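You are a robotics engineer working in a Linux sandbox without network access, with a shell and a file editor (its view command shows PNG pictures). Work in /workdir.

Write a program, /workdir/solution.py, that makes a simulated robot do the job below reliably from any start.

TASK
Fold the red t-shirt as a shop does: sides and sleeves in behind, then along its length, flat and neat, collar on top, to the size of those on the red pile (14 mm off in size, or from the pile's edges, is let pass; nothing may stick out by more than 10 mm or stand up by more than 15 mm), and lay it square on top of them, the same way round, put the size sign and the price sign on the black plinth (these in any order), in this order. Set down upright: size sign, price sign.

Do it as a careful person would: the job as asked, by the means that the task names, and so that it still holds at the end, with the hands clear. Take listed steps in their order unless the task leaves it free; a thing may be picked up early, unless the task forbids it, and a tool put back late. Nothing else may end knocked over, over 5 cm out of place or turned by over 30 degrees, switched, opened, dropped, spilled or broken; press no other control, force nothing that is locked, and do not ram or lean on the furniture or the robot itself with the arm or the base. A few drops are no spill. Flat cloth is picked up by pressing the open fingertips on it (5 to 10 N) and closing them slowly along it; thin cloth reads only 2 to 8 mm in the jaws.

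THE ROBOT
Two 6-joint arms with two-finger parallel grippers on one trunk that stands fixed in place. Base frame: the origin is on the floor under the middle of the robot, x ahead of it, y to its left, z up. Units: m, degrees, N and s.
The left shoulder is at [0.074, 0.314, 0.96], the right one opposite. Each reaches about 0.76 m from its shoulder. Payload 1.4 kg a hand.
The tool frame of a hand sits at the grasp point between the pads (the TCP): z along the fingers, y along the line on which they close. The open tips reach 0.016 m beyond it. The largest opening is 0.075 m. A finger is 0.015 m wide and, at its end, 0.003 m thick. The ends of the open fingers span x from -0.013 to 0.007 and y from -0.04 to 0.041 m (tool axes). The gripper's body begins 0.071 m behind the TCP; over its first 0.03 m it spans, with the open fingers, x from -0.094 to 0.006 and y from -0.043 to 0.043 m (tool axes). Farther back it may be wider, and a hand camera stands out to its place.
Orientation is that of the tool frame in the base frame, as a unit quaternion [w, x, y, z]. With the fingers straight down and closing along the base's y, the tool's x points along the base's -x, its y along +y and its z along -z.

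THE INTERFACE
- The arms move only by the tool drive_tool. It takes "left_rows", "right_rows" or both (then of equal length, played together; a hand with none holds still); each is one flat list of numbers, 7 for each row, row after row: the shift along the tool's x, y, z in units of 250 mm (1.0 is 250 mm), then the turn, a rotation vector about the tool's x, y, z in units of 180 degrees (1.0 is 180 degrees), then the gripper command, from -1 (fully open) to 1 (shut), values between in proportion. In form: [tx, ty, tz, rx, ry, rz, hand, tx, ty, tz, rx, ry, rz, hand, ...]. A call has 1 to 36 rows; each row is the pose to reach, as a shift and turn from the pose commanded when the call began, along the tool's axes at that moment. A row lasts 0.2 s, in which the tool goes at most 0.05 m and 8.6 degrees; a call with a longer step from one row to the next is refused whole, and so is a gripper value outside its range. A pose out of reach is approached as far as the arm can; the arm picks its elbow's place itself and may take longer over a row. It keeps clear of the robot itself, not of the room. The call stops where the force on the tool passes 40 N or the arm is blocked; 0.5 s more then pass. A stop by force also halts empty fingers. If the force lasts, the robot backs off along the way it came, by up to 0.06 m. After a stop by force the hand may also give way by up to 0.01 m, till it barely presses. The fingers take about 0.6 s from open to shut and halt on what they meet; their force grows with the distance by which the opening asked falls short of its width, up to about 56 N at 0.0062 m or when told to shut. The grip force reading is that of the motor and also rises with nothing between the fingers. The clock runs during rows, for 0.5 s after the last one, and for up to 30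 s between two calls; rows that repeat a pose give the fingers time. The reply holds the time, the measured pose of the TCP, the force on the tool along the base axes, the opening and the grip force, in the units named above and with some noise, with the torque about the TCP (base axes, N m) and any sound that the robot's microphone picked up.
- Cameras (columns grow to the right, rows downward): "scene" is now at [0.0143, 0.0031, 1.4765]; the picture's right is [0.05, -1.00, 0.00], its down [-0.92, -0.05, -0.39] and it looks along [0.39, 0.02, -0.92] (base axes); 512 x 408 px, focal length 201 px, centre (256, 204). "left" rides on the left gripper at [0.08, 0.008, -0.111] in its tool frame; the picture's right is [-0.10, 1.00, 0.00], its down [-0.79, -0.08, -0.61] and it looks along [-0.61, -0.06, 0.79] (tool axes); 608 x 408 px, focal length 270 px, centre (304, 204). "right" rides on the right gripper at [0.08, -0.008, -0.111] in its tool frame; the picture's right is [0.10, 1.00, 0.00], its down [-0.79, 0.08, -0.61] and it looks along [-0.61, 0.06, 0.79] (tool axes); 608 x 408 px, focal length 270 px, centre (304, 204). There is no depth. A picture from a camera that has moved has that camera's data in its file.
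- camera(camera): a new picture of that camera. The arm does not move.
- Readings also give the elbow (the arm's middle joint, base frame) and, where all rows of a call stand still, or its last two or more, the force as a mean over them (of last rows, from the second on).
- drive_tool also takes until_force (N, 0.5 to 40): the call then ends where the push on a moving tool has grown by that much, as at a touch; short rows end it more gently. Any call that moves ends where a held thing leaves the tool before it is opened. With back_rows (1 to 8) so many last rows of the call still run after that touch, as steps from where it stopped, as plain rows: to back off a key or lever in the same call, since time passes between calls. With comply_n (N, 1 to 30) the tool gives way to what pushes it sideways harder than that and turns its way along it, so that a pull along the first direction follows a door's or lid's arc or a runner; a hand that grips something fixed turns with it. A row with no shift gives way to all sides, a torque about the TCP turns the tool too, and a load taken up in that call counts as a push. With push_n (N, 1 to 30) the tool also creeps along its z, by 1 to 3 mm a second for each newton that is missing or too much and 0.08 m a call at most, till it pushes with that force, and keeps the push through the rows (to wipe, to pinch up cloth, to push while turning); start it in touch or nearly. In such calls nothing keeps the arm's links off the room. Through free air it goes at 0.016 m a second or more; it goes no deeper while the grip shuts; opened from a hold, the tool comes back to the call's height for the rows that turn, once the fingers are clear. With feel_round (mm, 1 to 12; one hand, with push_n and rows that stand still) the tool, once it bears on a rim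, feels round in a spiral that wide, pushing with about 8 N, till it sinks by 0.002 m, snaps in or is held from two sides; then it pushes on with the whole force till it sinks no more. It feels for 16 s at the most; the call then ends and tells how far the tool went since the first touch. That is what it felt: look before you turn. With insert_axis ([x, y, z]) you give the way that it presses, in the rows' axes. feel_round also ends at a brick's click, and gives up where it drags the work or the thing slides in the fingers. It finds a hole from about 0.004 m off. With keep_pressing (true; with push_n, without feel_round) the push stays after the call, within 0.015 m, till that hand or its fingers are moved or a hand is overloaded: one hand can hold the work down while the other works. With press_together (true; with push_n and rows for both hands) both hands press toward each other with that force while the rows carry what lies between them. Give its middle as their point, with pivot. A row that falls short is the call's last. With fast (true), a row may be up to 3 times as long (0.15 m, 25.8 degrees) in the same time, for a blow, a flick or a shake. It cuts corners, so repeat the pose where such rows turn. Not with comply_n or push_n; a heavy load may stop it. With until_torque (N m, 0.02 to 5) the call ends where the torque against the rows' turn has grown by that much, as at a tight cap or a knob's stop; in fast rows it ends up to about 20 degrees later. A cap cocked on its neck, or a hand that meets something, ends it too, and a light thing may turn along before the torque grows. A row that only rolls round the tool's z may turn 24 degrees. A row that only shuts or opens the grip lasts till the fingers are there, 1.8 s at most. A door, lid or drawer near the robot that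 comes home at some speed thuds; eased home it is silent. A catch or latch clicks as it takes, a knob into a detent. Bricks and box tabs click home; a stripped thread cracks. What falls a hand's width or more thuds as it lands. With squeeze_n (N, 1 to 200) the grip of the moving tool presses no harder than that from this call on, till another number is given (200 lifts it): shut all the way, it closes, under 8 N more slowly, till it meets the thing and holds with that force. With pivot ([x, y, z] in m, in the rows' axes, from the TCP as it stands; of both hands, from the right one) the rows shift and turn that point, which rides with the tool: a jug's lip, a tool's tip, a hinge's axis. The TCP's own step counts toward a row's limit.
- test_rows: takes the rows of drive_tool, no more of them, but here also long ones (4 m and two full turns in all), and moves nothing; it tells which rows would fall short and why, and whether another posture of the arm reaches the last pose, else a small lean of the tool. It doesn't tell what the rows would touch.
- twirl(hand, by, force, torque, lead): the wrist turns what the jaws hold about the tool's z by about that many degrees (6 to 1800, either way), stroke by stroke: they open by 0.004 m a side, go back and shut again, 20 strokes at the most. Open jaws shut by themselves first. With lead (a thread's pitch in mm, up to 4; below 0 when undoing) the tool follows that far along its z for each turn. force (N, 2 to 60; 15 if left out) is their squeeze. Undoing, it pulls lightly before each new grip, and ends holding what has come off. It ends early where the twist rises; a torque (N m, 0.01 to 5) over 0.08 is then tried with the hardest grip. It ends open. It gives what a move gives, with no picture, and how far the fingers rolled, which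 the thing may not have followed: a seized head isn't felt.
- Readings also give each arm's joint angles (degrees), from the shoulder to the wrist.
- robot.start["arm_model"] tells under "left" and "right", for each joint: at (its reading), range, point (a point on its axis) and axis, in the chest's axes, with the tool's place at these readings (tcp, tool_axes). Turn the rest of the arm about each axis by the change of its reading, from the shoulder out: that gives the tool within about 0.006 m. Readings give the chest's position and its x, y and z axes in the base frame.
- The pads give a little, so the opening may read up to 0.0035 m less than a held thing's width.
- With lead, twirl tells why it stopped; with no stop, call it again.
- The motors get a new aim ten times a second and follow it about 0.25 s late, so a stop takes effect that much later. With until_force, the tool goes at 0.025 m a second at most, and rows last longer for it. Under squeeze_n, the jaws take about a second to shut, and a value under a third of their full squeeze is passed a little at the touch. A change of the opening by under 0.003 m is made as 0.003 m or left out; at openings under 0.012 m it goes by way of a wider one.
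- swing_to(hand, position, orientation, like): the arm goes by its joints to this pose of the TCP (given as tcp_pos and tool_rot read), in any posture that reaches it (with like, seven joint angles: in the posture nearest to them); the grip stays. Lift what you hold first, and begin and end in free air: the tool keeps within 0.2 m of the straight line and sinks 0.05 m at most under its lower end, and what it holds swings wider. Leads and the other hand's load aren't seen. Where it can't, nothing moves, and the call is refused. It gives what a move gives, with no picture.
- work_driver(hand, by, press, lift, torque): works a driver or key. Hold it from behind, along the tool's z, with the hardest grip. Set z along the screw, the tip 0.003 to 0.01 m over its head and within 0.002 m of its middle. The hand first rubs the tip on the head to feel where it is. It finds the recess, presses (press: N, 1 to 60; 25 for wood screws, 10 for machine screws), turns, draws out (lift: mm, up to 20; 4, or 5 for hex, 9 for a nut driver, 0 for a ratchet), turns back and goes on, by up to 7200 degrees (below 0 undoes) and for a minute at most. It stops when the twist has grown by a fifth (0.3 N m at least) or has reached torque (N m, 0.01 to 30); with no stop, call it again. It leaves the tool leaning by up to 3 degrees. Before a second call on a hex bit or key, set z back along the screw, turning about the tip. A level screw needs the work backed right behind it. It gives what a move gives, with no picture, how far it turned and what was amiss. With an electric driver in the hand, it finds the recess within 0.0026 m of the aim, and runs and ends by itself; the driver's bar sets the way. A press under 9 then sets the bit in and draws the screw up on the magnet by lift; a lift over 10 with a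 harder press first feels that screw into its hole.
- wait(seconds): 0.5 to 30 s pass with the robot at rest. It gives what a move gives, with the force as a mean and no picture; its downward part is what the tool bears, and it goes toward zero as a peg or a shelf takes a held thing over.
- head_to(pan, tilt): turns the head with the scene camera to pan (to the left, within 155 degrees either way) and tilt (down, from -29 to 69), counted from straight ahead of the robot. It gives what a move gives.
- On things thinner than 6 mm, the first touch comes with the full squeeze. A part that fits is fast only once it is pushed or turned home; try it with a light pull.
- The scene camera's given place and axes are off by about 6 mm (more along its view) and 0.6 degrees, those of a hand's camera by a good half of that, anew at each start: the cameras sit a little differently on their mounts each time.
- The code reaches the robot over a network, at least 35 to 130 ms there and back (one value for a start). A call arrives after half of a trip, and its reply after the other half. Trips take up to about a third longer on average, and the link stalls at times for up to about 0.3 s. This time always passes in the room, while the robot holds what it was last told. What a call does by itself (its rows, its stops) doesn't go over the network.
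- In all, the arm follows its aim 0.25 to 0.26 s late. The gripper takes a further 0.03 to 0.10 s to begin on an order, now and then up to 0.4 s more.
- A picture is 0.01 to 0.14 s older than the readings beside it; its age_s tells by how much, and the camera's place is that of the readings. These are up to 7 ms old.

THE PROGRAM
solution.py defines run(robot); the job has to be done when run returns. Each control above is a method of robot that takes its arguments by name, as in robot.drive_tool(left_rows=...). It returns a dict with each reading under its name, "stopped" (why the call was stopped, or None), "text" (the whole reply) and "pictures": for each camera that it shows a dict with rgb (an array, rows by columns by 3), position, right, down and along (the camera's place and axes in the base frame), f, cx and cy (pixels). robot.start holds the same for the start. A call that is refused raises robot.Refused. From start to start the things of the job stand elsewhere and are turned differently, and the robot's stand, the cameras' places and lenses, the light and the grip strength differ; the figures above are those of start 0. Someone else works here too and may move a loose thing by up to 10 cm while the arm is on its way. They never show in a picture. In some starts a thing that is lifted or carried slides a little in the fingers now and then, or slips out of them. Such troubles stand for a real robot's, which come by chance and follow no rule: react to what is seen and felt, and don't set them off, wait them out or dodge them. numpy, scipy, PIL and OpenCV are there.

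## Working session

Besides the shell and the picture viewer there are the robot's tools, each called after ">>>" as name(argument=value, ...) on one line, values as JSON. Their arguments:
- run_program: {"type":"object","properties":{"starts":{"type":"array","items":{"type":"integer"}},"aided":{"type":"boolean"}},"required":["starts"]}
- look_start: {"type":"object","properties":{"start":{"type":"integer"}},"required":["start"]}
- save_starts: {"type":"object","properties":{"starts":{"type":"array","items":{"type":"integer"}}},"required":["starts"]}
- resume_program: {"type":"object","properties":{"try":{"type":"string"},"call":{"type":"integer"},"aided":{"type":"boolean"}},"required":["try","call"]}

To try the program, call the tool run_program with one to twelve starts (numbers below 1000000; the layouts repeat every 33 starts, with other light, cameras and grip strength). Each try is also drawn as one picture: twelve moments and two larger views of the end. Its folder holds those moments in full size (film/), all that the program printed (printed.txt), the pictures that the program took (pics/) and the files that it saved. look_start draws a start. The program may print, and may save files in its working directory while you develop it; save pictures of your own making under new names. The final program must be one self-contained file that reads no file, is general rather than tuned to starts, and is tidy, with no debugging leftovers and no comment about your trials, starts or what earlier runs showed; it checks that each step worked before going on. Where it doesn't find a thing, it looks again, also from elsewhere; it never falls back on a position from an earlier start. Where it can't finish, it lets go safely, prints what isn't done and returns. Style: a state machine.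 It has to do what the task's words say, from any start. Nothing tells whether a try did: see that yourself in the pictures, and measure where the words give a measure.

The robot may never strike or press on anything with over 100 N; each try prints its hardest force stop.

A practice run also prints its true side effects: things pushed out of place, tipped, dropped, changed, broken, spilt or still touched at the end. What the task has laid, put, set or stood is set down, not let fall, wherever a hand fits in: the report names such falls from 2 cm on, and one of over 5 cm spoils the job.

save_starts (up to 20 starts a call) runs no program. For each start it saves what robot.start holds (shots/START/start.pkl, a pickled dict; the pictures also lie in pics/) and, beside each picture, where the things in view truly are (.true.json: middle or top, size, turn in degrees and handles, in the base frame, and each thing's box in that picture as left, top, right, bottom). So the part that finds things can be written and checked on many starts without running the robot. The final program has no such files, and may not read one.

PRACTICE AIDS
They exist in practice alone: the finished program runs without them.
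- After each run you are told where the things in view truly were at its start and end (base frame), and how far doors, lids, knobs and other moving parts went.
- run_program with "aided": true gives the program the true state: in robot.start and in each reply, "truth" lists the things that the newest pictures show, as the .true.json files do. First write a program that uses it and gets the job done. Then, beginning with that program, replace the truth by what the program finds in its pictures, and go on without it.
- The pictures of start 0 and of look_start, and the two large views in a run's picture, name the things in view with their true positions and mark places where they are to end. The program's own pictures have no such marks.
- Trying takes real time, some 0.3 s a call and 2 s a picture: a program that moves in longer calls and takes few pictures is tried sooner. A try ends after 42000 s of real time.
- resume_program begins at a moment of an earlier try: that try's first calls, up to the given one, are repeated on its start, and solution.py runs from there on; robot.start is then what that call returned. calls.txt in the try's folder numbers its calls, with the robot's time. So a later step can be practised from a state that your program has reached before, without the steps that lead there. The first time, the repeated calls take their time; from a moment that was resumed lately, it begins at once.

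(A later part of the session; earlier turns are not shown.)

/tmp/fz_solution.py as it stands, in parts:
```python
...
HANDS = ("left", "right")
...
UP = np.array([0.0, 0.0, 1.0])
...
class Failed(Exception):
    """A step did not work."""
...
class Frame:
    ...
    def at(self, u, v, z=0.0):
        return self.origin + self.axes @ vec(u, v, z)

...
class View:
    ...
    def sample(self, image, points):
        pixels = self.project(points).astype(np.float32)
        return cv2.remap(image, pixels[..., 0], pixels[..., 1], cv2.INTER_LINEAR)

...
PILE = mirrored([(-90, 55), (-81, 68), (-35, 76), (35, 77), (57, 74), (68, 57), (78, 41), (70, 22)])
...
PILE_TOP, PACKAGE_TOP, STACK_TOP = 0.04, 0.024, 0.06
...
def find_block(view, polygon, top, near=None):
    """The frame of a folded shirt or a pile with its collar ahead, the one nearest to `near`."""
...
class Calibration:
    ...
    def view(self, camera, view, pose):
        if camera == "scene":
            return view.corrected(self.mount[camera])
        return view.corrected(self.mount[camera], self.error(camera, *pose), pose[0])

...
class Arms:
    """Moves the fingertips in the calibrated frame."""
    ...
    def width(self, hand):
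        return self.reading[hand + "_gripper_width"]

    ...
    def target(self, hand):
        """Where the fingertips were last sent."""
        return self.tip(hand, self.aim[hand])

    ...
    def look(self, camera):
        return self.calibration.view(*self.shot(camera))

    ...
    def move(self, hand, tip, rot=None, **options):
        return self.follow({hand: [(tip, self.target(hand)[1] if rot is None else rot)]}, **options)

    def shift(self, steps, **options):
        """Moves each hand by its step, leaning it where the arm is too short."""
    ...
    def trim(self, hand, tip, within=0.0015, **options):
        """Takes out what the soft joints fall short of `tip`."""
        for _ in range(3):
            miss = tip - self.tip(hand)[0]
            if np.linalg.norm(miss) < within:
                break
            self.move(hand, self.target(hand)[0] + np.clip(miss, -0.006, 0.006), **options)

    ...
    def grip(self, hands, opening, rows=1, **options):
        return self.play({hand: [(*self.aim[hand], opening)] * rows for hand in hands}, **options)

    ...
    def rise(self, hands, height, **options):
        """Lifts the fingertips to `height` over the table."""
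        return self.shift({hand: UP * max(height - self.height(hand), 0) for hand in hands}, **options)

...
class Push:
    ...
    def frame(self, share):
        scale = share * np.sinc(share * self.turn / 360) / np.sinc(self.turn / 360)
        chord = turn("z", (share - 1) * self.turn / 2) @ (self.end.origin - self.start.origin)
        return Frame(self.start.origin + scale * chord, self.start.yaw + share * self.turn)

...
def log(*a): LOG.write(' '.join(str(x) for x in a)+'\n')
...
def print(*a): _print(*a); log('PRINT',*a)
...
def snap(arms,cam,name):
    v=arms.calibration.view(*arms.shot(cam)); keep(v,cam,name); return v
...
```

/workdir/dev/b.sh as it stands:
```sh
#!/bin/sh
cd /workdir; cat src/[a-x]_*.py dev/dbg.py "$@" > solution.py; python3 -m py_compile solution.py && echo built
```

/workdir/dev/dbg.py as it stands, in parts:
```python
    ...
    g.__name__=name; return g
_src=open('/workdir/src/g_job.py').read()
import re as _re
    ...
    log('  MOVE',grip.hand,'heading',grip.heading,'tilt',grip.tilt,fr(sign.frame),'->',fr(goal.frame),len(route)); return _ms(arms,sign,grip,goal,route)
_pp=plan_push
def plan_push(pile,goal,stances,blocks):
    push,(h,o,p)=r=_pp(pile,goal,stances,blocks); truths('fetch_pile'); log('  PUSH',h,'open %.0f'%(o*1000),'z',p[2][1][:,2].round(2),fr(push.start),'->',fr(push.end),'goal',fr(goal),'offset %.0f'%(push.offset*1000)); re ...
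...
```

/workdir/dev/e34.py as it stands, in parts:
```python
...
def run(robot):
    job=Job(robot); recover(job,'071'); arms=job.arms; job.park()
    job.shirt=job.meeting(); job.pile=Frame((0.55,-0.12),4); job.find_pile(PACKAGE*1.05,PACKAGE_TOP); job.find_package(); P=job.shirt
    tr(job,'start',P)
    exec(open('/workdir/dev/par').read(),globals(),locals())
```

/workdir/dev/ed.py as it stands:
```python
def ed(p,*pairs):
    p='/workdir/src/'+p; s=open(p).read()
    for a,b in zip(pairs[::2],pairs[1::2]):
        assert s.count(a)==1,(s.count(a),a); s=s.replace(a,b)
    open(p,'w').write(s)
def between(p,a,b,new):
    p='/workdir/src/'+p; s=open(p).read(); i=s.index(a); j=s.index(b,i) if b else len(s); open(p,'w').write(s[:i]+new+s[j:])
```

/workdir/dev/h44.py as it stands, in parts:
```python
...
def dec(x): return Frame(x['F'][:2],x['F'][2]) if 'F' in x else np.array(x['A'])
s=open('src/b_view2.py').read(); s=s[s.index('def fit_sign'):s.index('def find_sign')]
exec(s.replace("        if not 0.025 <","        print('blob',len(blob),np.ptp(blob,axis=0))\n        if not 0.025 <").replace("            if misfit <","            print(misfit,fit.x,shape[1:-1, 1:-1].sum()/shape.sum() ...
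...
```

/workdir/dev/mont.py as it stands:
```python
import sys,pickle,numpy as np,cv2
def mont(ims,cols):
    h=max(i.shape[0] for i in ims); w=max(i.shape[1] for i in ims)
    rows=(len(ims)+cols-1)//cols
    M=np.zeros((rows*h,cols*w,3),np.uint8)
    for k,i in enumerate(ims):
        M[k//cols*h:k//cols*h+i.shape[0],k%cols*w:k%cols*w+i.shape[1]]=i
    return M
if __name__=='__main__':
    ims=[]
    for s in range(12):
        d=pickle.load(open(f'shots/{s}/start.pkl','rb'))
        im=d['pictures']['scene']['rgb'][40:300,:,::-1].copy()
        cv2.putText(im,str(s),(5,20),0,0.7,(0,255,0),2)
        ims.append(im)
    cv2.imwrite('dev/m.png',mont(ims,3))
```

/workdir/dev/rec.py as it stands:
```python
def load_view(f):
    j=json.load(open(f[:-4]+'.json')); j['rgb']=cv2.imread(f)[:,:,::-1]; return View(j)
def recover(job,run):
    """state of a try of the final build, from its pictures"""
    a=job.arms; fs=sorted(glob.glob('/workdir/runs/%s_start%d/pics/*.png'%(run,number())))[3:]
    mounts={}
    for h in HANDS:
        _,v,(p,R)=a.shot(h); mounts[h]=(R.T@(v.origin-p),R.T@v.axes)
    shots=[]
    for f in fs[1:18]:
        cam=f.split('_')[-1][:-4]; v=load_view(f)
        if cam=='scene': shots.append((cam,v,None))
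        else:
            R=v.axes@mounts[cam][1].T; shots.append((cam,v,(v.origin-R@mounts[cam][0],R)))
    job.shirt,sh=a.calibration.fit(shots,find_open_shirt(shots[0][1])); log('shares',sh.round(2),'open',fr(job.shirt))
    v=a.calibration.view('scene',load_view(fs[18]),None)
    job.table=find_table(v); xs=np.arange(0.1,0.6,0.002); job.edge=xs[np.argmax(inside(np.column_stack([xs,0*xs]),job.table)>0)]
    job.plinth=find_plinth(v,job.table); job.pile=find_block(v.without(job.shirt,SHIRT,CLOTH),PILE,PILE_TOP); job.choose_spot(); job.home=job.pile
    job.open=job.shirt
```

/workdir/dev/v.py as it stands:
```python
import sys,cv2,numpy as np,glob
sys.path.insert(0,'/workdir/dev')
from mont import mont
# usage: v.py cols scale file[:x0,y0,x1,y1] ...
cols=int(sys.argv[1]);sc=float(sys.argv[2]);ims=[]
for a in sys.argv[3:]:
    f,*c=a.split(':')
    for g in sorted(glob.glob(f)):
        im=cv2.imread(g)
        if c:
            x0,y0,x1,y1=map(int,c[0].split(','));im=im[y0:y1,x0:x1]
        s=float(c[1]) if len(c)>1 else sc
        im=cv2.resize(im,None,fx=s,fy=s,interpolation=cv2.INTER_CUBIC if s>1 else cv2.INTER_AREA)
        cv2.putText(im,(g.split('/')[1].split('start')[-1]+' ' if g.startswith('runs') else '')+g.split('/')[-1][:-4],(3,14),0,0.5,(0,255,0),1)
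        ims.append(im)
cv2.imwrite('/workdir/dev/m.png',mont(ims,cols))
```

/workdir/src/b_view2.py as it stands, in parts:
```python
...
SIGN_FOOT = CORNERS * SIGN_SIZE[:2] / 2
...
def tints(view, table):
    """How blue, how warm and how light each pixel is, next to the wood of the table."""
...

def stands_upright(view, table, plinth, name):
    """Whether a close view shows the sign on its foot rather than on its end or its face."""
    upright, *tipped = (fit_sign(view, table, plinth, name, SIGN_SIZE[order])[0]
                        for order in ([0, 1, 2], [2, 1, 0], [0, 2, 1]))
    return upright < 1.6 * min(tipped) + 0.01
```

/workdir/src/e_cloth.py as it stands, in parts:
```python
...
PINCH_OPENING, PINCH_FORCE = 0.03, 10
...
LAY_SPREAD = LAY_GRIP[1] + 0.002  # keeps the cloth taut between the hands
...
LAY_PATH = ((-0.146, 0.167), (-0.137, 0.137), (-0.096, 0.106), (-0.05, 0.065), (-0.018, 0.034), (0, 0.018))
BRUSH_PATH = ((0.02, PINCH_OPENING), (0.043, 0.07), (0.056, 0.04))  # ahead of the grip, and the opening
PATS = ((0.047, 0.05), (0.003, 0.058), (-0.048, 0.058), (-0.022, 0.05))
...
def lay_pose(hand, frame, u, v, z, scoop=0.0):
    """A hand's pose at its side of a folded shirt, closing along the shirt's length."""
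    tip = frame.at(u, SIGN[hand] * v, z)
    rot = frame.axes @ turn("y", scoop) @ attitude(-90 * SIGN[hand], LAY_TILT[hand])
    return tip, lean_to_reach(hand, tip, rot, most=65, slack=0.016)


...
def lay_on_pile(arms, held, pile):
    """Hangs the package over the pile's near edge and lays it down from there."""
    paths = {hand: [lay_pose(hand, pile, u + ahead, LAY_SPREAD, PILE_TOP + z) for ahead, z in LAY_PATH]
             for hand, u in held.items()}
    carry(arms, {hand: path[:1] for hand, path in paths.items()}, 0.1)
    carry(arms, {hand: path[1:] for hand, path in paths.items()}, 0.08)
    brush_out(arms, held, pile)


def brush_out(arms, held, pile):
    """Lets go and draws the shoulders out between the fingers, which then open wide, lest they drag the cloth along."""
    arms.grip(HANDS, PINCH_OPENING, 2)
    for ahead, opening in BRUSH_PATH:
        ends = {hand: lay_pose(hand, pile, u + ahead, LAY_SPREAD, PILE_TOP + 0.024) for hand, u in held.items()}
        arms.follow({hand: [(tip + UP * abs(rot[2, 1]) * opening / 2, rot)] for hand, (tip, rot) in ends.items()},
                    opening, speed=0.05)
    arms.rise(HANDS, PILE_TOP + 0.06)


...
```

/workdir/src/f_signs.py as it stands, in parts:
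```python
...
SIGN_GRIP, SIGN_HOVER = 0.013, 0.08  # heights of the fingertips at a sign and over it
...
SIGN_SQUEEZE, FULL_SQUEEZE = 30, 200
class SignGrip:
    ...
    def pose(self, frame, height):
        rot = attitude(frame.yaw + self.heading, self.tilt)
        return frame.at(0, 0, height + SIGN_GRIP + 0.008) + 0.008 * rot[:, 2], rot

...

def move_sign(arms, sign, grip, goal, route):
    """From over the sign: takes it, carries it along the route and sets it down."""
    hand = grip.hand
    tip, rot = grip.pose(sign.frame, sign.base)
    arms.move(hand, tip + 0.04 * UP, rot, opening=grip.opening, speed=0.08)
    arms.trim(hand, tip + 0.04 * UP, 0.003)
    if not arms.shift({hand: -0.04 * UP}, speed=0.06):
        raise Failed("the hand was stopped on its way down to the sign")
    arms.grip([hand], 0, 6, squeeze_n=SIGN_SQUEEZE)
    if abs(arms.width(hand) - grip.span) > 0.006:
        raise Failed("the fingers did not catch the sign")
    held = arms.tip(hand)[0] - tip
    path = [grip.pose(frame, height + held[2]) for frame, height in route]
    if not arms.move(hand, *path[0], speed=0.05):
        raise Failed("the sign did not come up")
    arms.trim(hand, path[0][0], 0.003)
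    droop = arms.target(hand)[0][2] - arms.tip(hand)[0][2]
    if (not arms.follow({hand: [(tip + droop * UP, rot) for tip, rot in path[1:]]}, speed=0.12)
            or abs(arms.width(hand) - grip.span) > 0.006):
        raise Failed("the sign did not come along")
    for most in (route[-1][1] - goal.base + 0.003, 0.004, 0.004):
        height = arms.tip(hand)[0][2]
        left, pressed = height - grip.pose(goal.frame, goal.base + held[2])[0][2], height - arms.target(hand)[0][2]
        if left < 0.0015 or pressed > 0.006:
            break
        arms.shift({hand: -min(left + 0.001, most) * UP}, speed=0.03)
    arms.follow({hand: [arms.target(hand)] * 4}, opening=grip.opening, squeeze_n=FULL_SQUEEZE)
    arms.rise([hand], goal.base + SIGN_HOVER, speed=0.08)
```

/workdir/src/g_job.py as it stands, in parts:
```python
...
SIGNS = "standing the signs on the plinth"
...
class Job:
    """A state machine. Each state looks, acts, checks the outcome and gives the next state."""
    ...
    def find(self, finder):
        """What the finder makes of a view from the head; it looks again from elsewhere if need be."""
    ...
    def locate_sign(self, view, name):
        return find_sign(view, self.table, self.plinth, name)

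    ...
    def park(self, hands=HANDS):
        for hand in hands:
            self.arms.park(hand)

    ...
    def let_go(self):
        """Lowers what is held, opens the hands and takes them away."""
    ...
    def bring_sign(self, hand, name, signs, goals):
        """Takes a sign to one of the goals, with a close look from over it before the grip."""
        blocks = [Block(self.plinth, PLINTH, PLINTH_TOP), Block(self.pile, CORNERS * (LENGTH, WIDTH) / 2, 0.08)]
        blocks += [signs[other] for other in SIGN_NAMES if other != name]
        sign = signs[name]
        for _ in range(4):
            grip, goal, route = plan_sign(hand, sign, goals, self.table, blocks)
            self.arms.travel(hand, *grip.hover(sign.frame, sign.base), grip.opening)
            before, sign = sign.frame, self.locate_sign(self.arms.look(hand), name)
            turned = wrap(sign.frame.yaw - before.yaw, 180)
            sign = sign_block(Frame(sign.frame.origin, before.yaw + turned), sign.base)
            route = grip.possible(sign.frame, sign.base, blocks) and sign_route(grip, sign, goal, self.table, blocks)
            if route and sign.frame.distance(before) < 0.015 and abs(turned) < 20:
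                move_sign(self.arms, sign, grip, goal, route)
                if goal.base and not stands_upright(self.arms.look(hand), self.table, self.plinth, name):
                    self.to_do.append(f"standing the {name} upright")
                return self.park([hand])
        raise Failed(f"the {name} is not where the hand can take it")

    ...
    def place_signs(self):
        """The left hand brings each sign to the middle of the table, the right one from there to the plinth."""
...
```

```bash
cd /workdir; for r in runs/07[4-7]_*; do grep -E "OPEN|HELD|RES|MEAS|TRUE end T" $r/log.txt | cut -c1-150; done; python3 dev/v.py 4 0.75 "runs/07[4-7]_*/v*finaltop*.png" "runs/07[4-7]_*/v*finalside*.png"
```

```text
RES start mid [-10.   1.] neck [77.  4.] top 0.776 hem [55. 11. 40. -9.] [12, 11]
OPEN 0.066
HELD {'left': np.float64(0.026924395195726737), 'right': np.float64(0.028058962871228884)}
RES lifted mid [-92.   5.] neck [-74.   2.] top 0.949 hem [-85.  10. -87. -11.] [189, 172]
MEAS final (0.5425 -0.1229 9.3) u [-109.   85.] v [-78.  82.] size [[193. 161.]]
RES final mid [-8.  2.] neck [77. -1.] top 0.811 hem [ 57.  11.  42. -10.] [53, 53]
  TRUE end T [0.543, -0.123, 0.77] -80.0 0
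RES start mid [-8. -2.] neck [ 82. -10.] top 0.774 hem [ 39.   7.  61. -34.] [8, 10]
OPEN 0.066
HELD {'left': np.float64(0.02634261849373775), 'right': np.float64(0.027981807561212994)}
RES lifted mid [-89.   1.] neck [-67.  -2.] top 0.952 hem [-86.   6. -77. -36.] [168, 176]
MEAS final (0.5623 -0.1257 5.5) u [-105.   84.] v [-83.  74.] size [[189. 157.]]
RES final mid [-16.  -5.] neck [ 76. -10.] top 0.807 hem [ 32.   0.  55. -39.] [48, 51]
  TRUE end T [0.564, -0.137, 0.77] -85.0 0
RES start mid [-10.   1.] neck [77.  4.] top 0.776 hem [55. 11. 40. -9.] [12, 11]
OPEN 0.075
HELD {'left': np.float64(0.019260252704056933), 'right': np.float64(0.017221111738336414)}
RES lifted mid [-104.    4.] neck [-82.   2.] top 0.951 hem [-85.  17. -99. -13.] [185, 177]
MEAS final (0.5425 -0.1229 9.2) u [-109.   80.] v [-78.  80.] size [[189. 157.]]
RES final mid [-12.   3.] neck [68.  3.] top 0.808 hem [50. 15. 38. -9.] [52, 55]
  TRUE end T [0.543, -0.123, 0.77] -80.0 0
RES start mid [-8. -2.] neck [ 82. -10.] top 0.774 hem [ 39.   7.  61. -34.] [8, 10]
OPEN 0.075
HELD {'left': np.float64(0.017476965502931745), 'right': np.float64(0.01802313241322221)}
RES lifted mid [-101.   -0.] neck [-73.  -9.] top 0.956 hem [-96.   9. -91. -33.] [175, 172]
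MEAS final (0.5622 -0.1256 5.4) u [-105.   87.] v [-82.  74.] size [[193. 156.]]
RES final mid [-14.  -6.] neck [70. -9.] top 0.807 hem [ 33.   2.  53. -42.] [48, 48]
  TRUE end T [0.564, -0.137, 0.77] -85.0 0
```

View /workdir/dev/m.png

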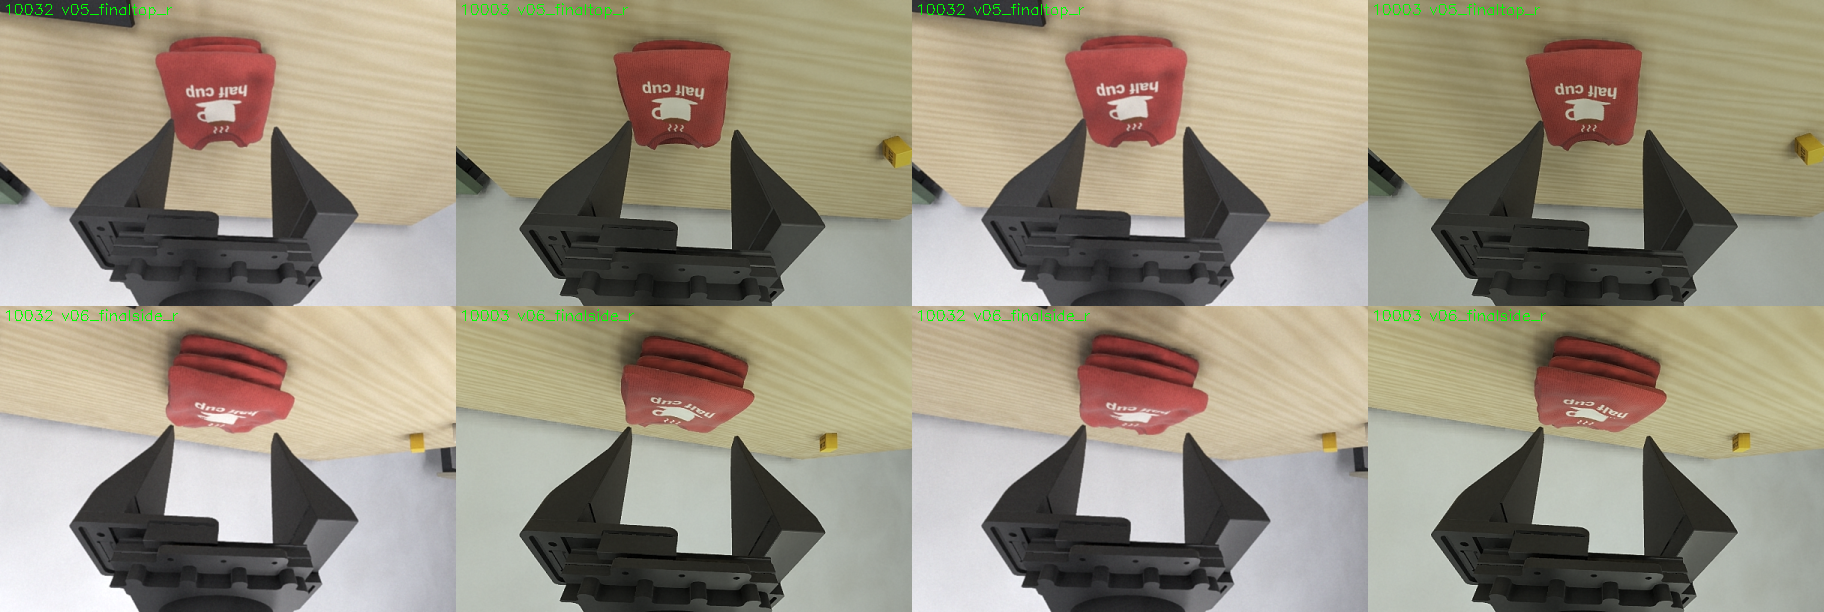

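```bash
cd /workdir && python3 - <<'E'
exec(open('/workdir/dev/ed.py').read())
ed('e_cloth.py',
'BRUSH_PATH = ((0.02, PINCH_OPENING), (0.043, 0.07), (0.056, 0.04))  # ahead of the grip, and the opening',
'BRUSH_PATH = ((0.051, PINCH_OPENING), (0.074, 0.07), (0.087, 0.04))  # ahead of the middle, and the opening',
'    brush_out(arms, held, pile)\n','    brush_out(arms, pile)\n',
'def brush_out(arms, held, pile):','def brush_out(arms, pile):',
'''    for ahead, opening in BRUSH_PATH:
        ends = {hand: lay_pose(hand, pile, u + ahead, LAY_SPREAD, PILE_TOP + 0.024) for hand, u in held.items()}
''','''    for u, opening in BRUSH_PATH:
        ends = {hand: lay_pose(hand, pile, u, LAY_SPREAD, PILE_TOP + 0.024) for hand in HANDS}
''')
E
cat > dev/e35.py <<'E'
def run(robot):
    job=Job(robot); recover(job,'071'); arms=job.arms; job.park()
    job.pile=job.find(lambda view: find_block(view, PILE, STACK_TOP, job.pile)); job.to_do=[SIGNS]
    exec(open('/workdir/dev/par').read(),globals(),locals())
E
cat > dev/par <<'E'
_p2=Arms.play
def p2(self,rows,_p2=_p2,**o):
    ok=_p2(self,rows,**o)
    if 'left' in rows: snap(self,'left','s'); t=TRUTH.get('size sign'); log('   SIZE',t['centre'],t['yaw'],t['tilt'])
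    return ok
Arms.play=p2
try: job.place_signs()
except Failed as e: log('FAIL',e); job.let_go()
E
dev/b.sh dev/rec.py dev/e35.py
```

```text
built
```

>>> resume_program(try="071_start10012", call=240, aided=true)

```text
start 10012: the program ran to its end; ended at 537 s after 26 calls; force stops 0; side effects: size sign tipped; picture: runs/078_start10012/film.png
truly, at the start (base frame, m): red t-shirt middle [0.573, -0.032, 0.742], its own corners (two of the hem, then the upper outer ends) [[0.416, -0.194, 0.742], [0.372, 0.072, 0.745], [0.626, 0.189, 0.743], [0.694, -0.224, 0.743]], the middle of its top edge [0.732, -0.006, 0.742], 100% lying open; size sign middle [0.374, 0.251, 0.761], turned -173.0 degrees; black plinth top [0.415, -0.39, 0.755], turned -90.0 degrees; price sign middle [0.435, 0.171, 0.761], turned -61.0 degrees
truly, at the end (base frame, m): red t-shirt middle [0.639, -0.387, 0.79], its own corners (two of the hem, then the upper outer ends) [[0.709, -0.382, 0.79], [0.708, -0.424, 0.789], [0.658, -0.346, 0.795], [0.663, -0.423, 0.789]], the middle of its top edge [0.725, -0.376, 0.782], 28% lying open; size sign middle [0.469, 0.422, 0.753], turned -169.0 degrees; black plinth top [0.415, -0.39, 0.755], turned -90.0 degrees; price sign middle [0.541, 0.396, 0.761], turned 91.0 degrees
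```

```bash
cd /workdir; grep -vE "pic|shares" runs/078*/log.txt | cut -c1-150 | tail -n +3; python3 dev/v.py 4 0.75 "runs/078_*/v*_s_l.png"
```

```text
STATE place_signs call 6 t 517.7 shirt (0.3859 -0.0648 8.9) pile (0.6417 -0.3939 2.8)
  sign size sign (0.4141 0.3894 2.2) 0.0 (array([-10.,  -5.]), 1)
  sign price sign (0.5331 0.3910 -89.1) 0.0 (array([-8., -5.]), 0)
  #9 t=521.3 l n=11 tip=[413.3 389.8  80.4] d=[-1.  0.  0.] z=[-0. -0. -1.] F=[-0.8, 0.2, 1.2] w=56.1 gf=0.2 wall=1355   
   SIZE [0.424, 0.394, 0.761] -179.0 0
  sign size sign (0.4184 0.3905 0.1) 0.0 (array([-6., -3.]), -1)
  MOVE left heading 0 tilt 0 (0.4184 0.3905 0.1) -> (0.3900 0.0000 0.0) 24
  #12 t=522.7 l n=2 tip=[417.3 392.2  52.2] d=[-1.  2. -1.] z=[-0.  0. -1.] F=[1.1, -0.4, 0.9] w=56.1 gf=0.0 wall=1356   
   SIZE [0.461, 0.429, 0.761] 177.0 0
  #14 t=524.3 l n=4 tip=[411.6 394.2  24.2] d=[-6.  3. 11.] z=[-0.03  0.03 -1.  ] F=[-1.7, -1.8, 22.6] w=55.8 gf=0.1 wall=1358   
   SIZE [0.461, 0.429, 0.761] 177.0 0
  #16 t=528.0 l n=6 tip=[417.3 391.6  14. ] d=[-1.  1.  1.] z=[ 0.    0.01 -1.  ] F=[0.2, 1.0, 3.3] w=0.0 gf=23.7 wall=1360 {'squeeze_n': 30}  
   SIZE [0.469, 0.422, 0.753] -169.0 90
Traceback (most recent call last):
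  File "solution.py", line 1461, in bring_sign
    move_sign(self.arms, sign, grip, goal, route)
    ~~~~~~~~~^^^^^^^^^^^^^^^^^^^^^^^^^^^^^^^^^^^^
  File "solution.py", line 1769, in move_sign
    log('  MOVE',grip.hand,'heading',grip.heading,'tilt',grip.tilt,fr(sign.frame),'->',fr(goal.frame),len(route)); return _ms(arms,sign,grip,goal,rout
                                                                                                                          ~~~^^^^^^^^^^^^^^^^^^^^^^^^^
  File "solution.py", line 1301, in move_sign
    raise Failed("the fingers did not catch the sign")
<run_path>.Failed: the fingers did not catch the sign

  TRUE place_signs shirt [0.639, -0.387, 0.79] top 0.807 own [[0.709, -0.382, 0.79], [0.708, -0.424, 0.789]] neck [0.725, -0.376, 0.782]
  TRUE place_signs size sign [0.469, 0.422, 0.753] -169.0 90
  TRUE place_signs price sign [0.541, 0.396, 0.761] 91.0 0
FAIL the fingers did not catch the sign
  #18 t=529.5 r n=3 tip=[ 181.9 -562.7  233.3] d=[-1.  1.  0.] z=[ 0.02  0.01 -1.  ] F=[1.1, -2.8, 2.5] w=46.9 gf=0.2 wall=1361 {'squeeze_n': 200}  
  #19 t=530.4 r n=1 tip=[ 181.9 -562.7  233.3] d=[-1.  1.  0.] z=[ 0.02  0.01 -1.  ] F=[1.8, -2.8, 0.7] w=46.9 gf=0.3 wall=1362   
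  #20 t=531.8 l n=3 tip=[416.4 391.   11.6] d=[-2.  0. -1.] z=[-0.  0. -1.] F=[-1.8, -0.8, 1.4] w=30.0 gf=0.0 wall=1362 {'squeeze_n': 200}  
   SIZE [0.469, 0.422, 0.753] -169.0 90
  #22 t=533.3 l n=4 tip=[416.1 389.8 118.7] d=[-2. -1. -3.] z=[-0. -0. -1.] F=[1.2, 0.3, -2.7] w=30.0 gf=0.0 wall=1364   
   SIZE [0.469, 0.422, 0.753] -169.0 90
  #24 t=536.5 l n=12 tip=[189.  571.5 231.2] d=[-1.  1. -1.] z=[ 0.03  0.03 -1.  ] F=[1.8, 4.2, 0.5] w=30.0 gf=0.0 wall=1366   
   SIZE [0.469, 0.422, 0.753] -169.0 90
  #26 t=537.4 r n=1 tip=[ 182.  -562.7  233.3] d=[-1.  1.  0.] z=[ 0.02  0.01 -1.  ] F=[1.1, -2.6, 1.2] w=46.9 gf=0.1 wall=1366   
```

View /workdir/dev/m.png

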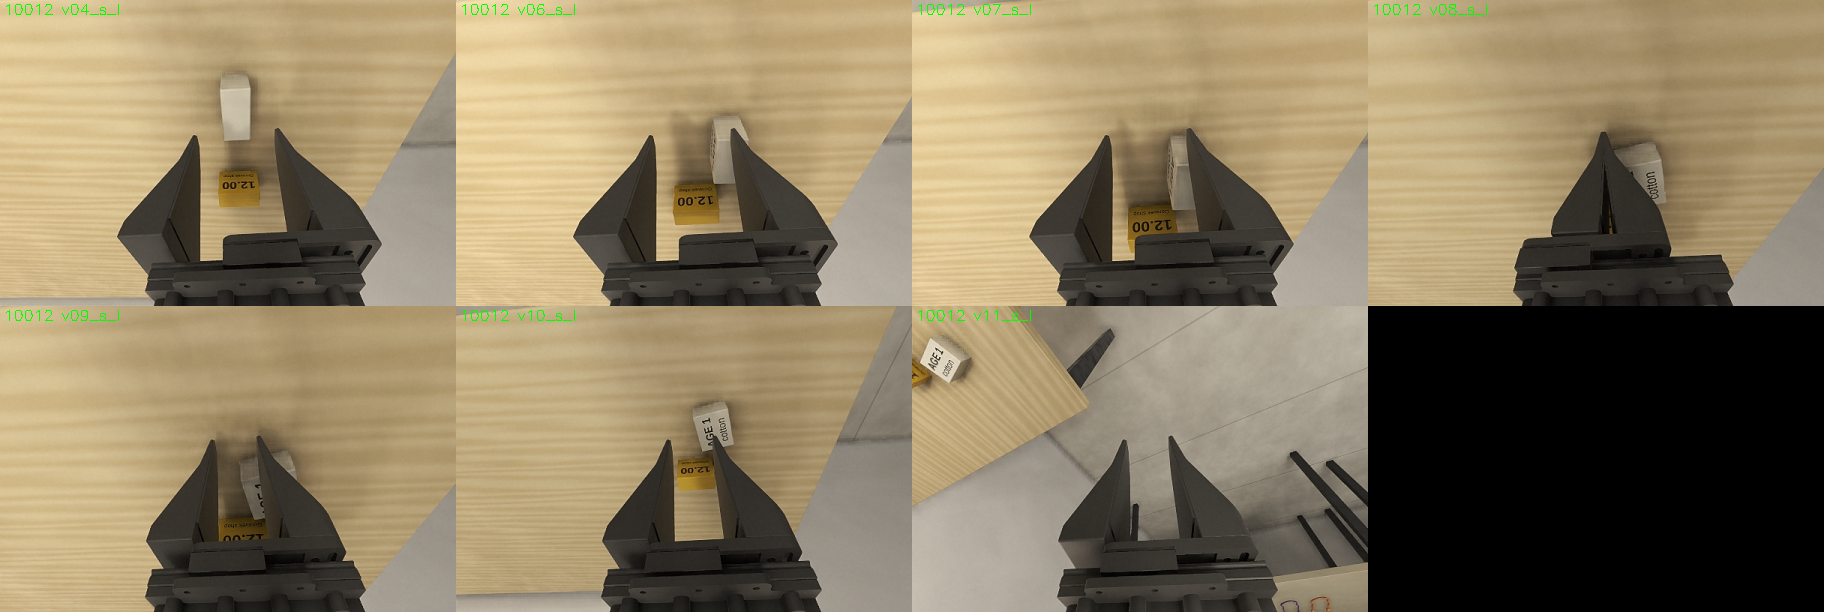

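```bash
cd /workdir && python3 - <<'E'
exec(open('/workdir/dev/ed.py').read())
ed('b_view2.py','''def stands_upright(''','''def sign_contrast(view, table, sign):
    """How much the tint differs from that of the wood all over the place where the sign's top should be."""
    places = np.array([[sign.frame.at(*corner, sign.top) for corner in SIGN_FOOT / 2]])
    return np.abs(view.sample(tints(view, table)[0], places) - 1).min()


def stands_upright(''')
ed('f_signs.py','''def move_sign(arms, sign, grip, goal, route):
    """From over the sign: takes it, carries it along the route and sets it down."""
    hand = grip.hand
    tip, rot = grip.pose(sign.frame, sign.base)
    arms.move(hand, tip + 0.04 * UP, rot, opening=grip.opening, speed=0.08)
    arms.trim(hand, tip + 0.04 * UP, 0.003)
    if not arms.shift({hand: -0.04 * UP}, speed=0.06):
        raise Failed("the hand was stopped on its way down to the sign")
    arms.grip([hand], 0, 6, squeeze_n=SIGN_SQUEEZE)
    if abs(arms.width(hand) - grip.span) > 0.006:
        raise Failed("the fingers did not catch the sign")
    held = arms.tip(hand)[0] - tip
''','''def take_sign(arms, view, table, sign, grip):
    """Grips the sign, beginning over it, where the hand had this view of it."""
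    hand = grip.hand
    tip, rot = grip.pose(sign.frame, sign.base)
    arms.move(hand, tip + 0.04 * UP, rot, opening=grip.opening, speed=0.08)
    arms.trim(hand, tip + 0.04 * UP, 0.003)
    if sign_contrast(arms.look(hand), table, sign) < 0.4 * sign_contrast(view, table, sign):
        raise Failed("the sign is no longer under the fingers")
    if not arms.shift({hand: -0.04 * UP}, speed=0.06) or arms.tip(hand)[0][2] > arms.target(hand)[0][2] + 0.007:
        arms.rise([hand], sign.base + SIGN_HOVER, speed=0.08)
        raise Failed("the hand was stopped on its way down to the sign")
    arms.grip([hand], 0, 6, squeeze_n=SIGN_SQUEEZE)
    if abs(arms.width(hand) - grip.span) > 0.006:
        raise Failed("the fingers did not catch the sign")


def move_sign(arms, sign, grip, goal, route):
    """Lifts the gripped sign, carries it along the route and sets it down."""
    hand = grip.hand
    held = arms.tip(hand)[0] - grip.pose(sign.frame, sign.base)[0]
''')
ed('g_job.py','''            before, sign = sign.frame, self.locate_sign(self.arms.look(hand), name)
''','''            view = self.arms.look(hand)
            before, sign = sign.frame, self.locate_sign(view, name)
''','''                move_sign(self.arms, sign, grip, goal, route)
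''','''                take_sign(self.arms, view, self.table, sign, grip)
                move_sign(self.arms, sign, grip, goal, route)
''')
E
# how far above its aim does the hand rest after going down to a sign?
python3 - <<'E'
import glob,re,numpy as np
z=[]
for f in glob.glob('/workdir/runs/0[5-7]*/log.txt'):
    R=[l for l in open(f) if l.startswith('  #')]
    for a,b in zip(R,R[1:]):
        if "'squeeze_n': 30" in b: z.append(float(re.search(r' d=\[(.*?)\]',a)[1].split()[2]))
print(np.unique(z,return_counts=True))
E
ls dev/e*.py | tr '\n' ' '; grep -l "place_signs" dev/e*.py
```

```text
(array([-1., -0.,  1.,  2.,  3.,  4., 11., 12.]), array([ 23, 115, 315, 144,  22,   2,   2,   1]))
dev/e1.py dev/e10.py dev/e11.py dev/e12.py dev/e13.py dev/e14.py dev/e15.py dev/e16.py dev/e17.py dev/e18.py dev/e19.py dev/e2.py dev/e20.py dev/e21.py dev/e22.py dev/e23.py dev/e24.py dev/e25.py dev/e26.py dev/e27.py dev/e28.py dev/e29.py dev/e3.py dev/e30.py dev/e31.py dev/e32.py dev/e33.py dev/e34.py dev/e35.py dev/e4.py dev/e5.py dev/e6.py dev/e7.py dev/e8.py dev/e9.py dev/ed.py dev/e23.py
dev/e24.py
dev/e26.py
dev/e29.py
dev/e30.py
```

```bash
cd /workdir && for e in 23 24 29 30; do echo "-- $e"; cat dev/e$e.py; done; grep -B3 -A3 -E "d=\[ *-?[0-9]+\. +-?[0-9]+\. +1[12]\.\]" runs/0[56]*/log.txt runs/070*/log.txt | grep -B2 "'squeeze_n': 30" | cut -c1-190; cat dev/fake.py | head -80
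```

```text
-- 23
def setup(job):
    def fin(j):
        if not getattr(j,'judged',0): j.judged=1; measure(j.arms,j.pile,'final',z=0.045,dist=0.3)
    BEFORE['place_signs']=fin
    BEFORE['line_up']=lambda j: measure(j.arms,j.shirt,'pk')
-- 24
def setup(job):
    def fin(j):
        if not getattr(j,'judged',0): j.judged=1; measure(j.arms,j.pile,'final',z=0.045)
    BEFORE['return_pile']=fin
    BEFORE['stack']=lambda j: measure(j.arms,j.shirt,'pk',hand='left')
    STOP[0]='place_signs'
    c=carry
    def carry2(arms,paths,speed):
        c(arms,paths,speed); snap(arms,'right','carry')
    globals()['carry']=carry2
-- 29
_pd=pat_down
def top(arms,tag):
    arms.shot('scene'); log('TOP',tag,TRUTH.get('red t-shirt',{}).get('top_z'))
def pat_down(arms,pile):
    top(arms,'laid')
    for p in ((0.003, 0.058),(-0.048, 0.058),(0.047, 0.05),(-0.048,0.04),(-0.022,0.05)):
        _pd(arms,pile,[p]); top(arms,str(p))
def setup(job):
    def laid(j):
        if not getattr(j,'judged',0): j.judged=1; log('BEYOND',getattr(j,'beyond',None)); measure(j.arms,j.pile,'laid',z=0.045,side=False); truths('end')
    def fin(j):
        if j.judged==1: j.judged=2; measure(j.arms,j.pile,'final',z=0.045); truths('end')
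    BEFORE['return_pile']=laid; BEFORE['place_signs']=fin
    BEFORE['stack']=lambda j: measure(j.arms,j.shirt,'pk',hand='left',side=False)
-- 30
def setup(job):
    def loop(j):
        for k in range(20):
            name=SIGN_NAMES[k%2]
            try:
                signs=j.find_signs()
                goals=j.free_places(np.arange(0.3,0.56,0.03),np.arange(0.36,0.66,0.03),(0,90,180,270),signs,name)
                goals.sort(key=lambda g:-g.frame.distance(signs[name].frame))
                j.bring_sign('left',name,signs,goals)
            except Failed as e:
                print(k,e); j.let_go(); j.arms.shot('scene'); truths('place_signs')
        raise Stop()
    BEFORE['centre_shirt']=loop
runs/054_start2135/log.txt:  #292 t=637.5 r n=1 tip=[275.6   0.9  53.3] d=[ 0.  2. 12.] z=[ 0.08  0.02 -1.  ] F=[-1.4, -0.9, 1.5] w=55.8 gf=0.0 wall=3192  ['stops so far: 1, the hardest at 4
runs/054_start2135/log.txt:  #293 t=638.9 r n=4 tip=[276.    1.8  13.3] d=[ 1.  3. 12.] z=[ 0.08  0.02 -1.  ] F=[0.7, 0.4, 2.2] w=55.8 gf=0.0 wall=3194  ['stops so far: 1, the hardest at 40 
runs/054_start2135/log.txt:  #294 t=641.9 r n=6 tip=[276.    1.7  12.8] d=[ 1.  3. 12.] z=[ 0.08  0.02 -1.  ] F=[-1.6, -0.8, 0.5] w=25.4 gf=31.2 wall=3200 {'squeeze_n': 30} ['stops so far: 1
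--
runs/054_start2135/log.txt:  #325 t=700.5 r n=1 tip=[276.9  -0.2  52.9] d=[ 1.  2. 11.] z=[-0.    0.02 -1.  ] F=[-4.8, -5.3, 0.9] w=56.2 gf=0.0 wall=3328  ['stops so far: 1, the hardest at 4
runs/054_start2135/log.txt:  #326 t=702.0 r n=4 tip=[277.6   1.2  13. ] d=[ 2.  3. 11.] z=[-0.    0.02 -1.  ] F=[-0.2, 0.1, 2.0] w=56.2 gf=0.0 wall=3330  ['stops so far: 1, the hardest at 40
runs/054_start2135/log.txt-  #327 t=705.2 r n=6 tip=[277.8   1.   12.3] d=[ 2.  3. 10.] z=[-0.    0.02 -1.  ] F=[-0.7, -0.7, -0.5] w=25.4 gf=30.6 wall=3337 {'squeeze_n': 30} ['stops so far: 
--
runs/059_start2086/log.txt-  #236 t=428.0 l n=6 tip=[539.1 480.5  78.1] d=[-1.  0. -2.] z=[-0.01  0.   -1.  ] F=[0.6, -0.4, -1.6] w=55.9 gf=0.1 wall=486   
--
runs/059_start2086/log.txt-  #299 t=554.5 l n=6 tip=[539.3 359.   14. ] d=[-0.  1.  1.] z=[ 0.01  0.   -1.  ] F=[0.7, -0.1, 1.3] w=25.3 gf=29.2 wall=628 {'squeeze_n': 30}  
--
runs/059_start2086/log.txt-  #306 t=568.4 l n=6 tip=[328.8 480.3  77.6] d=[-1.  0. -1.] z=[-0.01  0.   -1.  ] F=[0.6, 0.0, -1.8] w=56.6 gf=0.0 wall=647   
--
runs/059_start2098/log.txt-  #323 t=605.9 l n=6 tip=[540.2 358.6  14. ] d=[ 1. -1.  1.] z=[ 0. -0. -1.] F=[-6.0, -1.1, 0.5] w=25.4 gf=30.7 wall=658 {'squeeze_n': 30}  
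--
runs/059_start2098/log.txt-  #329 t=618.4 l n=4 tip=[359.6 479.1   5. ] d=[-0. -1.  1.] z=[-0. -0. -1.] F=[1.4, 0.5, 0.6] w=55.6 gf=0.1 wall=677 {'squeeze_n': 200}  
--
runs/059_start2125/log.txt-  #344 t=645.0 l n=6 tip=[391.6 511.4  11.8] d=[-0.  0. -1.] z=[ 0. -0. -1.] F=[-0.8, 0.5, 2.1] w=25.4 gf=27.6 wall=677 {'squeeze_n': 30}  
--
runs/059_start2206/log.txt-  #129 t=219.7 l n=6 tip=[359.7 481.1  79. ] d=[-0.  1. -1.] z=[ 0.  0. -1.] F=[4.7, 1.7, -0.2] w=56.2 gf=0.1 wall=236   
--
runs/059_start2206/log.txt-  #137 t=232.6 l n=6 tip=[359.6 359.4  13.1] d=[ 0. -1.  0.] z=[-0.  0. -1.] F=[-1.6, -1.0, 0.4] w=25.6 gf=25.6 wall=248 {'squeeze_n': 30}  
--
runs/064_start2295/log.txt-  #180 t=362.2 l n=20 tip=[174.3 564.4 235.7] d=[ 1. -0.  0.] z=[-0.07  0.03 -1.  ] F=[2.1, 4.3, 1.5] w=74.7 gf=0.0 wall=2105   
--
runs/070_start2310/log.txt-  #51 t=77.6 l n=6 tip=[401.1 255.5  13.6] d=[ 1. -0.  1.] z=[ 0. -0. -1.] F=[0.9, -0.7, -0.5] w=25.6 gf=28.5 wall=69 {'squeeze_n': 30}  
"""dry run of solution.py against a kinematic stand-in (checks script errors, reach and row limits only)"""
import os,sys,pickle,shutil
sys.path.insert(0,'/workdir/dev')
import lay as LAY
k=int(sys.argv[1]); d='/tmp/fake_start%d'%k; shutil.rmtree(d,ignore_errors=True); os.makedirs(d); os.chdir(d)
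exec(open(os.environ.get('SOL','/workdir/solution.py')).read())
D=LAY.lay(k); cv=lambda f:Frame(f.origin,f.yaw); SG={n:sign_block(cv(f)) for n,f in D['signs'].items()}; W=[0.003]
class Fake:
    class Refused(Exception): pass
    def __init__(s):
        s.start=pickle.load(open('/workdir/shots/%d/start.pkl'%(k%33),'rb')); s.t=0; s.cmd={}; s.pose={}; s.w={h:0.075 for h in HANDS}
        for h in HANDS:
            w,x,y,z=s.start[h+'_tool_rot']; s.pose[h]=(np.array(s.start[h+'_tcp_pos']),Rotation.from_quat([x,y,z,w]).as_matrix())
    def r(s):
        o=dict(t=round(s.t,1),stopped=None,text='',pictures={})
        for h in HANDS:
            x,y,z,w=Rotation.from_matrix(s.pose[h][1]).as_quat()
            o.update({h+'_tcp_pos':s.pose[h][0].tolist(),h+'_tool_rot':[w,x,y,z],h+'_force':[0,0,0],h+'_gripper_width':s.w[h],h+'_finger_force':0})
        return o
    def wait(s,seconds): s.t+=seconds; return s.r()
    def head_to(s,**k): return s.r()
    def camera(s,camera): o=s.r(); o['pictures'][camera]=s.start['pictures'][camera]; return o
    def drive_tool(s,**kw):
        n=set()
        for h in HANDS:
            if h+'_rows' in kw:
                rows=np.array(kw[h+'_rows']).reshape(-1,7); n.add(len(rows)); p0,R0=s.cmd.get(h,s.pose[h]); p,R=p0,R0; assert len(rows)<=36
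                for r in rows:
                    p2,R2=p0+R0@r[:3]*0.25,R0@exp_turn(r[3:6]*np.pi)
                    m=3 if kw.get('fast') else 1; assert np.linalg.norm(p2-p)<=0.05*m and np.degrees(np.linalg.norm(log_turn(R.T@R2)))<=8.6*m,'row too long'
                    P=Posture(h,p2,R2)
                    if P.slack<0.003 or np.any(np.abs(P.joints)>(145,116,172,88,80,117)): log('UNREACHABLE',STATE[0],h,p2,P.joints.round(0),P.slack)
                    p,R=p2,R2
                s.cmd[h]=s.pose[h]=(p,R); s.w[h]=max((1-rows[-1,6])/2*0.075,W[0])
        for h in HANDS:
            p,R=s.pose[h]; z=J[0].arms.tip(h,(p,R))[0][2] if J else 9; s.pose[h]=(p+UP*max(0,TABLE-z),R)
        assert len(n)==1; s.t+=0.5+0.2*n.pop(); return s.r()
J=[]
def survey(self):
    J.append(self); self.park(); self.shirt=cv(D['shirt']); self.pile=cv(D['pile']); self.plinth=cv(D['plinth']); self.edge=D['edge']+0.003
    self.table=np.array([(self.edge,0.55),(0.9,0.55),(0.9,-0.7),(self.edge,-0.7)]); self.choose_spot(); log('spot',fr(self.spot)); return self.clear_room
Job.survey=survey
Arms.look=lambda s,c:None
Job.find_shirt=Job.find_package=Job.find_pile=lambda *a,**k:None
Job.locate_sign=lambda s,v,n:SG[n]
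print_place=lambda *a:-0.02
find_plinth=lambda *a:cv(D['plinth'])
find_sleeve=lambda v,shirt,s:shirt.moved(*SHOULDER*(1,s),s*15).moved(*-SHOULDER*(1,s))
shoulder_corner=lambda v,strip,s:strip.at(0.33,0.064*s)
def block_edges(view,frame,polygon,top):
    a=np.linspace(0,1,30)[:,None,None]; return frame.world((polygon+(np.roll(polygon,-1,0)-polygon)*a).reshape(-1,2))
_m=move_sign
def move_sign(arms,sign,grip,goal,route):
    W[0]=grip.span; _m(arms,sign,grip,goal,route); W[0]=0.003
    SG[min(SG,key=lambda n:SG[n].frame.distance(sign.frame))]=goal
if os.path.exists('/workdir/dev/fake2.py'): exec(open('/workdir/dev/fake2.py').read())
def setup(job): pass
run(Fake()); LOG.close()
L=open('log.txt').read().split('\n'); _print(k,'\n'.join([x[:170] for x in L if x.startswith(('UNREACH',))][:2]+[x[:170] for x in L if x.startswith(('  MOVE','END'))][-int(sys.argv[2]):]))
if any('CRASH' in x for x in L): _print('\n'.join(L[-12:]))
```

```bash
cd /workdir && python3 - <<'E'
exec(open('/workdir/dev/ed.py').read())
ed('f_signs.py','arms.tip(hand)[0][2] > arms.target(hand)[0][2] + 0.007:','arms.tip(hand)[0][2] > tip[2] + 0.007:')
s=open('dev/fake.py').read()
s=s.replace("""_m=move_sign
def move_sign(arms,sign,grip,goal,route):
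    W[0]=grip.span; _m(""","""sign_contrast=lambda *a:1
_t=take_sign
def take_sign(arms,view,table,sign,grip): W[0]=grip.span; _t(arms,view,table,sign,grip)
_m=move_sign
def move_sign(arms,sign,grip,goal,route):
    _m(""")
open('dev/fake.py','w').write(s)
s=open('dev/dbg.py').read()
s=s.replace("_pp=plan_push\n","_sc=sign_contrast\ndef sign_contrast(*a):\n    c=_sc(*a); log('  CONTRAST %.3f'%c); return c\n_pp=plan_push\n")
open('dev/dbg.py','w').write(s)
E
cat dev/fake2.py | head -30; dev/fz.sh 0 5 | cut -c1-300 | head -3; sed 's/range(20)/range(4)/' dev/e30.py > dev/e36.py; dev/b.sh dev/e36.py; grep -l "did not catch the sign" runs/06*/printed.txt
```

```text
find_block=lambda view,poly,top,near=None:near
hem_left_behind=lambda *a:False
_q=quarter_turn
def quarter_turn(arms,strip,goal):
    _q(arms,strip,goal); L=STRIP_LENGTH/2
    J[0].shirt=strip.moved(L,0).towards(goal.moved(L,0),0.5).moved(0,0,-2).moved(-L,0) if goal.yaw-strip.yaw>110 else goal.moved(L,0,-float(os.environ.get('LAG',4))).moved(-L,0)

stands_upright=lambda *a:True
if k>=33:
    rng=np.random.default_rng(k); off=rng.normal(0,1,2)*(0.01,0.005)
    mv=lambda f,s=0.002,a=1.5:Frame(f.origin[:2]+off+rng.normal(0,s,2),f.yaw+rng.normal(0,a))
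    for n in ('shirt','pile','plinth'): D[n]=mv(D[n])
    D['edge']+=off[0]; SG={n:sign_block(mv(b.frame)) for n,b in SG.items()}
    _sv=Job.survey
    def survey(self):
        fs=sorted(glob.glob('/workdir/runs/05[045]_start*/states.json')); self.arms.calibration.__dict__.update(dec(json.load(open(fs[rng.integers(len(fs))]))[-1]['cal']))
        r=_sv(self); y=D['plinth'].origin[1]; self.table=np.array([(self.edge,y+0.985),(self.edge+0.7,y+0.985),(self.edge+0.7,y-0.31),(self.edge,y-0.31)]); return r
    Job.survey=survey
    def slide_pile(self,goal,stances):
        push,stroke=plan_push(self.pile,goal,stances,[Block(self.plinth,PLINTH,PLINTH_TOP)]); push_pile(self.arms,*stroke)
        lean=abs(stroke[2][2][1][0,2]); a=push.aimed(); self.pile=a.end.moved(rng.normal((0.002+0.01*lean)*a.length/0.12-0.5*a.ahead+0.00027*a.side*a.turn,0.006),rng.normal(0,0.003),rng.normal(0,4))
    Job.slide_pile=slide_pile
    when=[rng.integers(0,8)]
    _bs=Job.bring_sign
    def bring_sign(self,hand,name,signs,goals):
        when[0]-=1
        while when[0]==-1:
            a=rng.uniform(0,7); b=sign_block(Frame(SG[name].frame.origin[:2]+rng.uniform(0.03,0.1)*vec(np.cos(a),np.sin(a)),SG[name].frame.yaw+rng.uniform(-30,30)))
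            if inside(b.outline,self.table).min()>0.015 and all(gap(b.outline,o.outline)>0.02 for n,o in SG.items() if n!=name): SG[name]=b; log('  MOVED',fr(b.frame)); break
        return _bs(self,hand,name,signs,goals)
built
runs/064_start2284/printed.txt
runs/064_start2295/printed.txt
```

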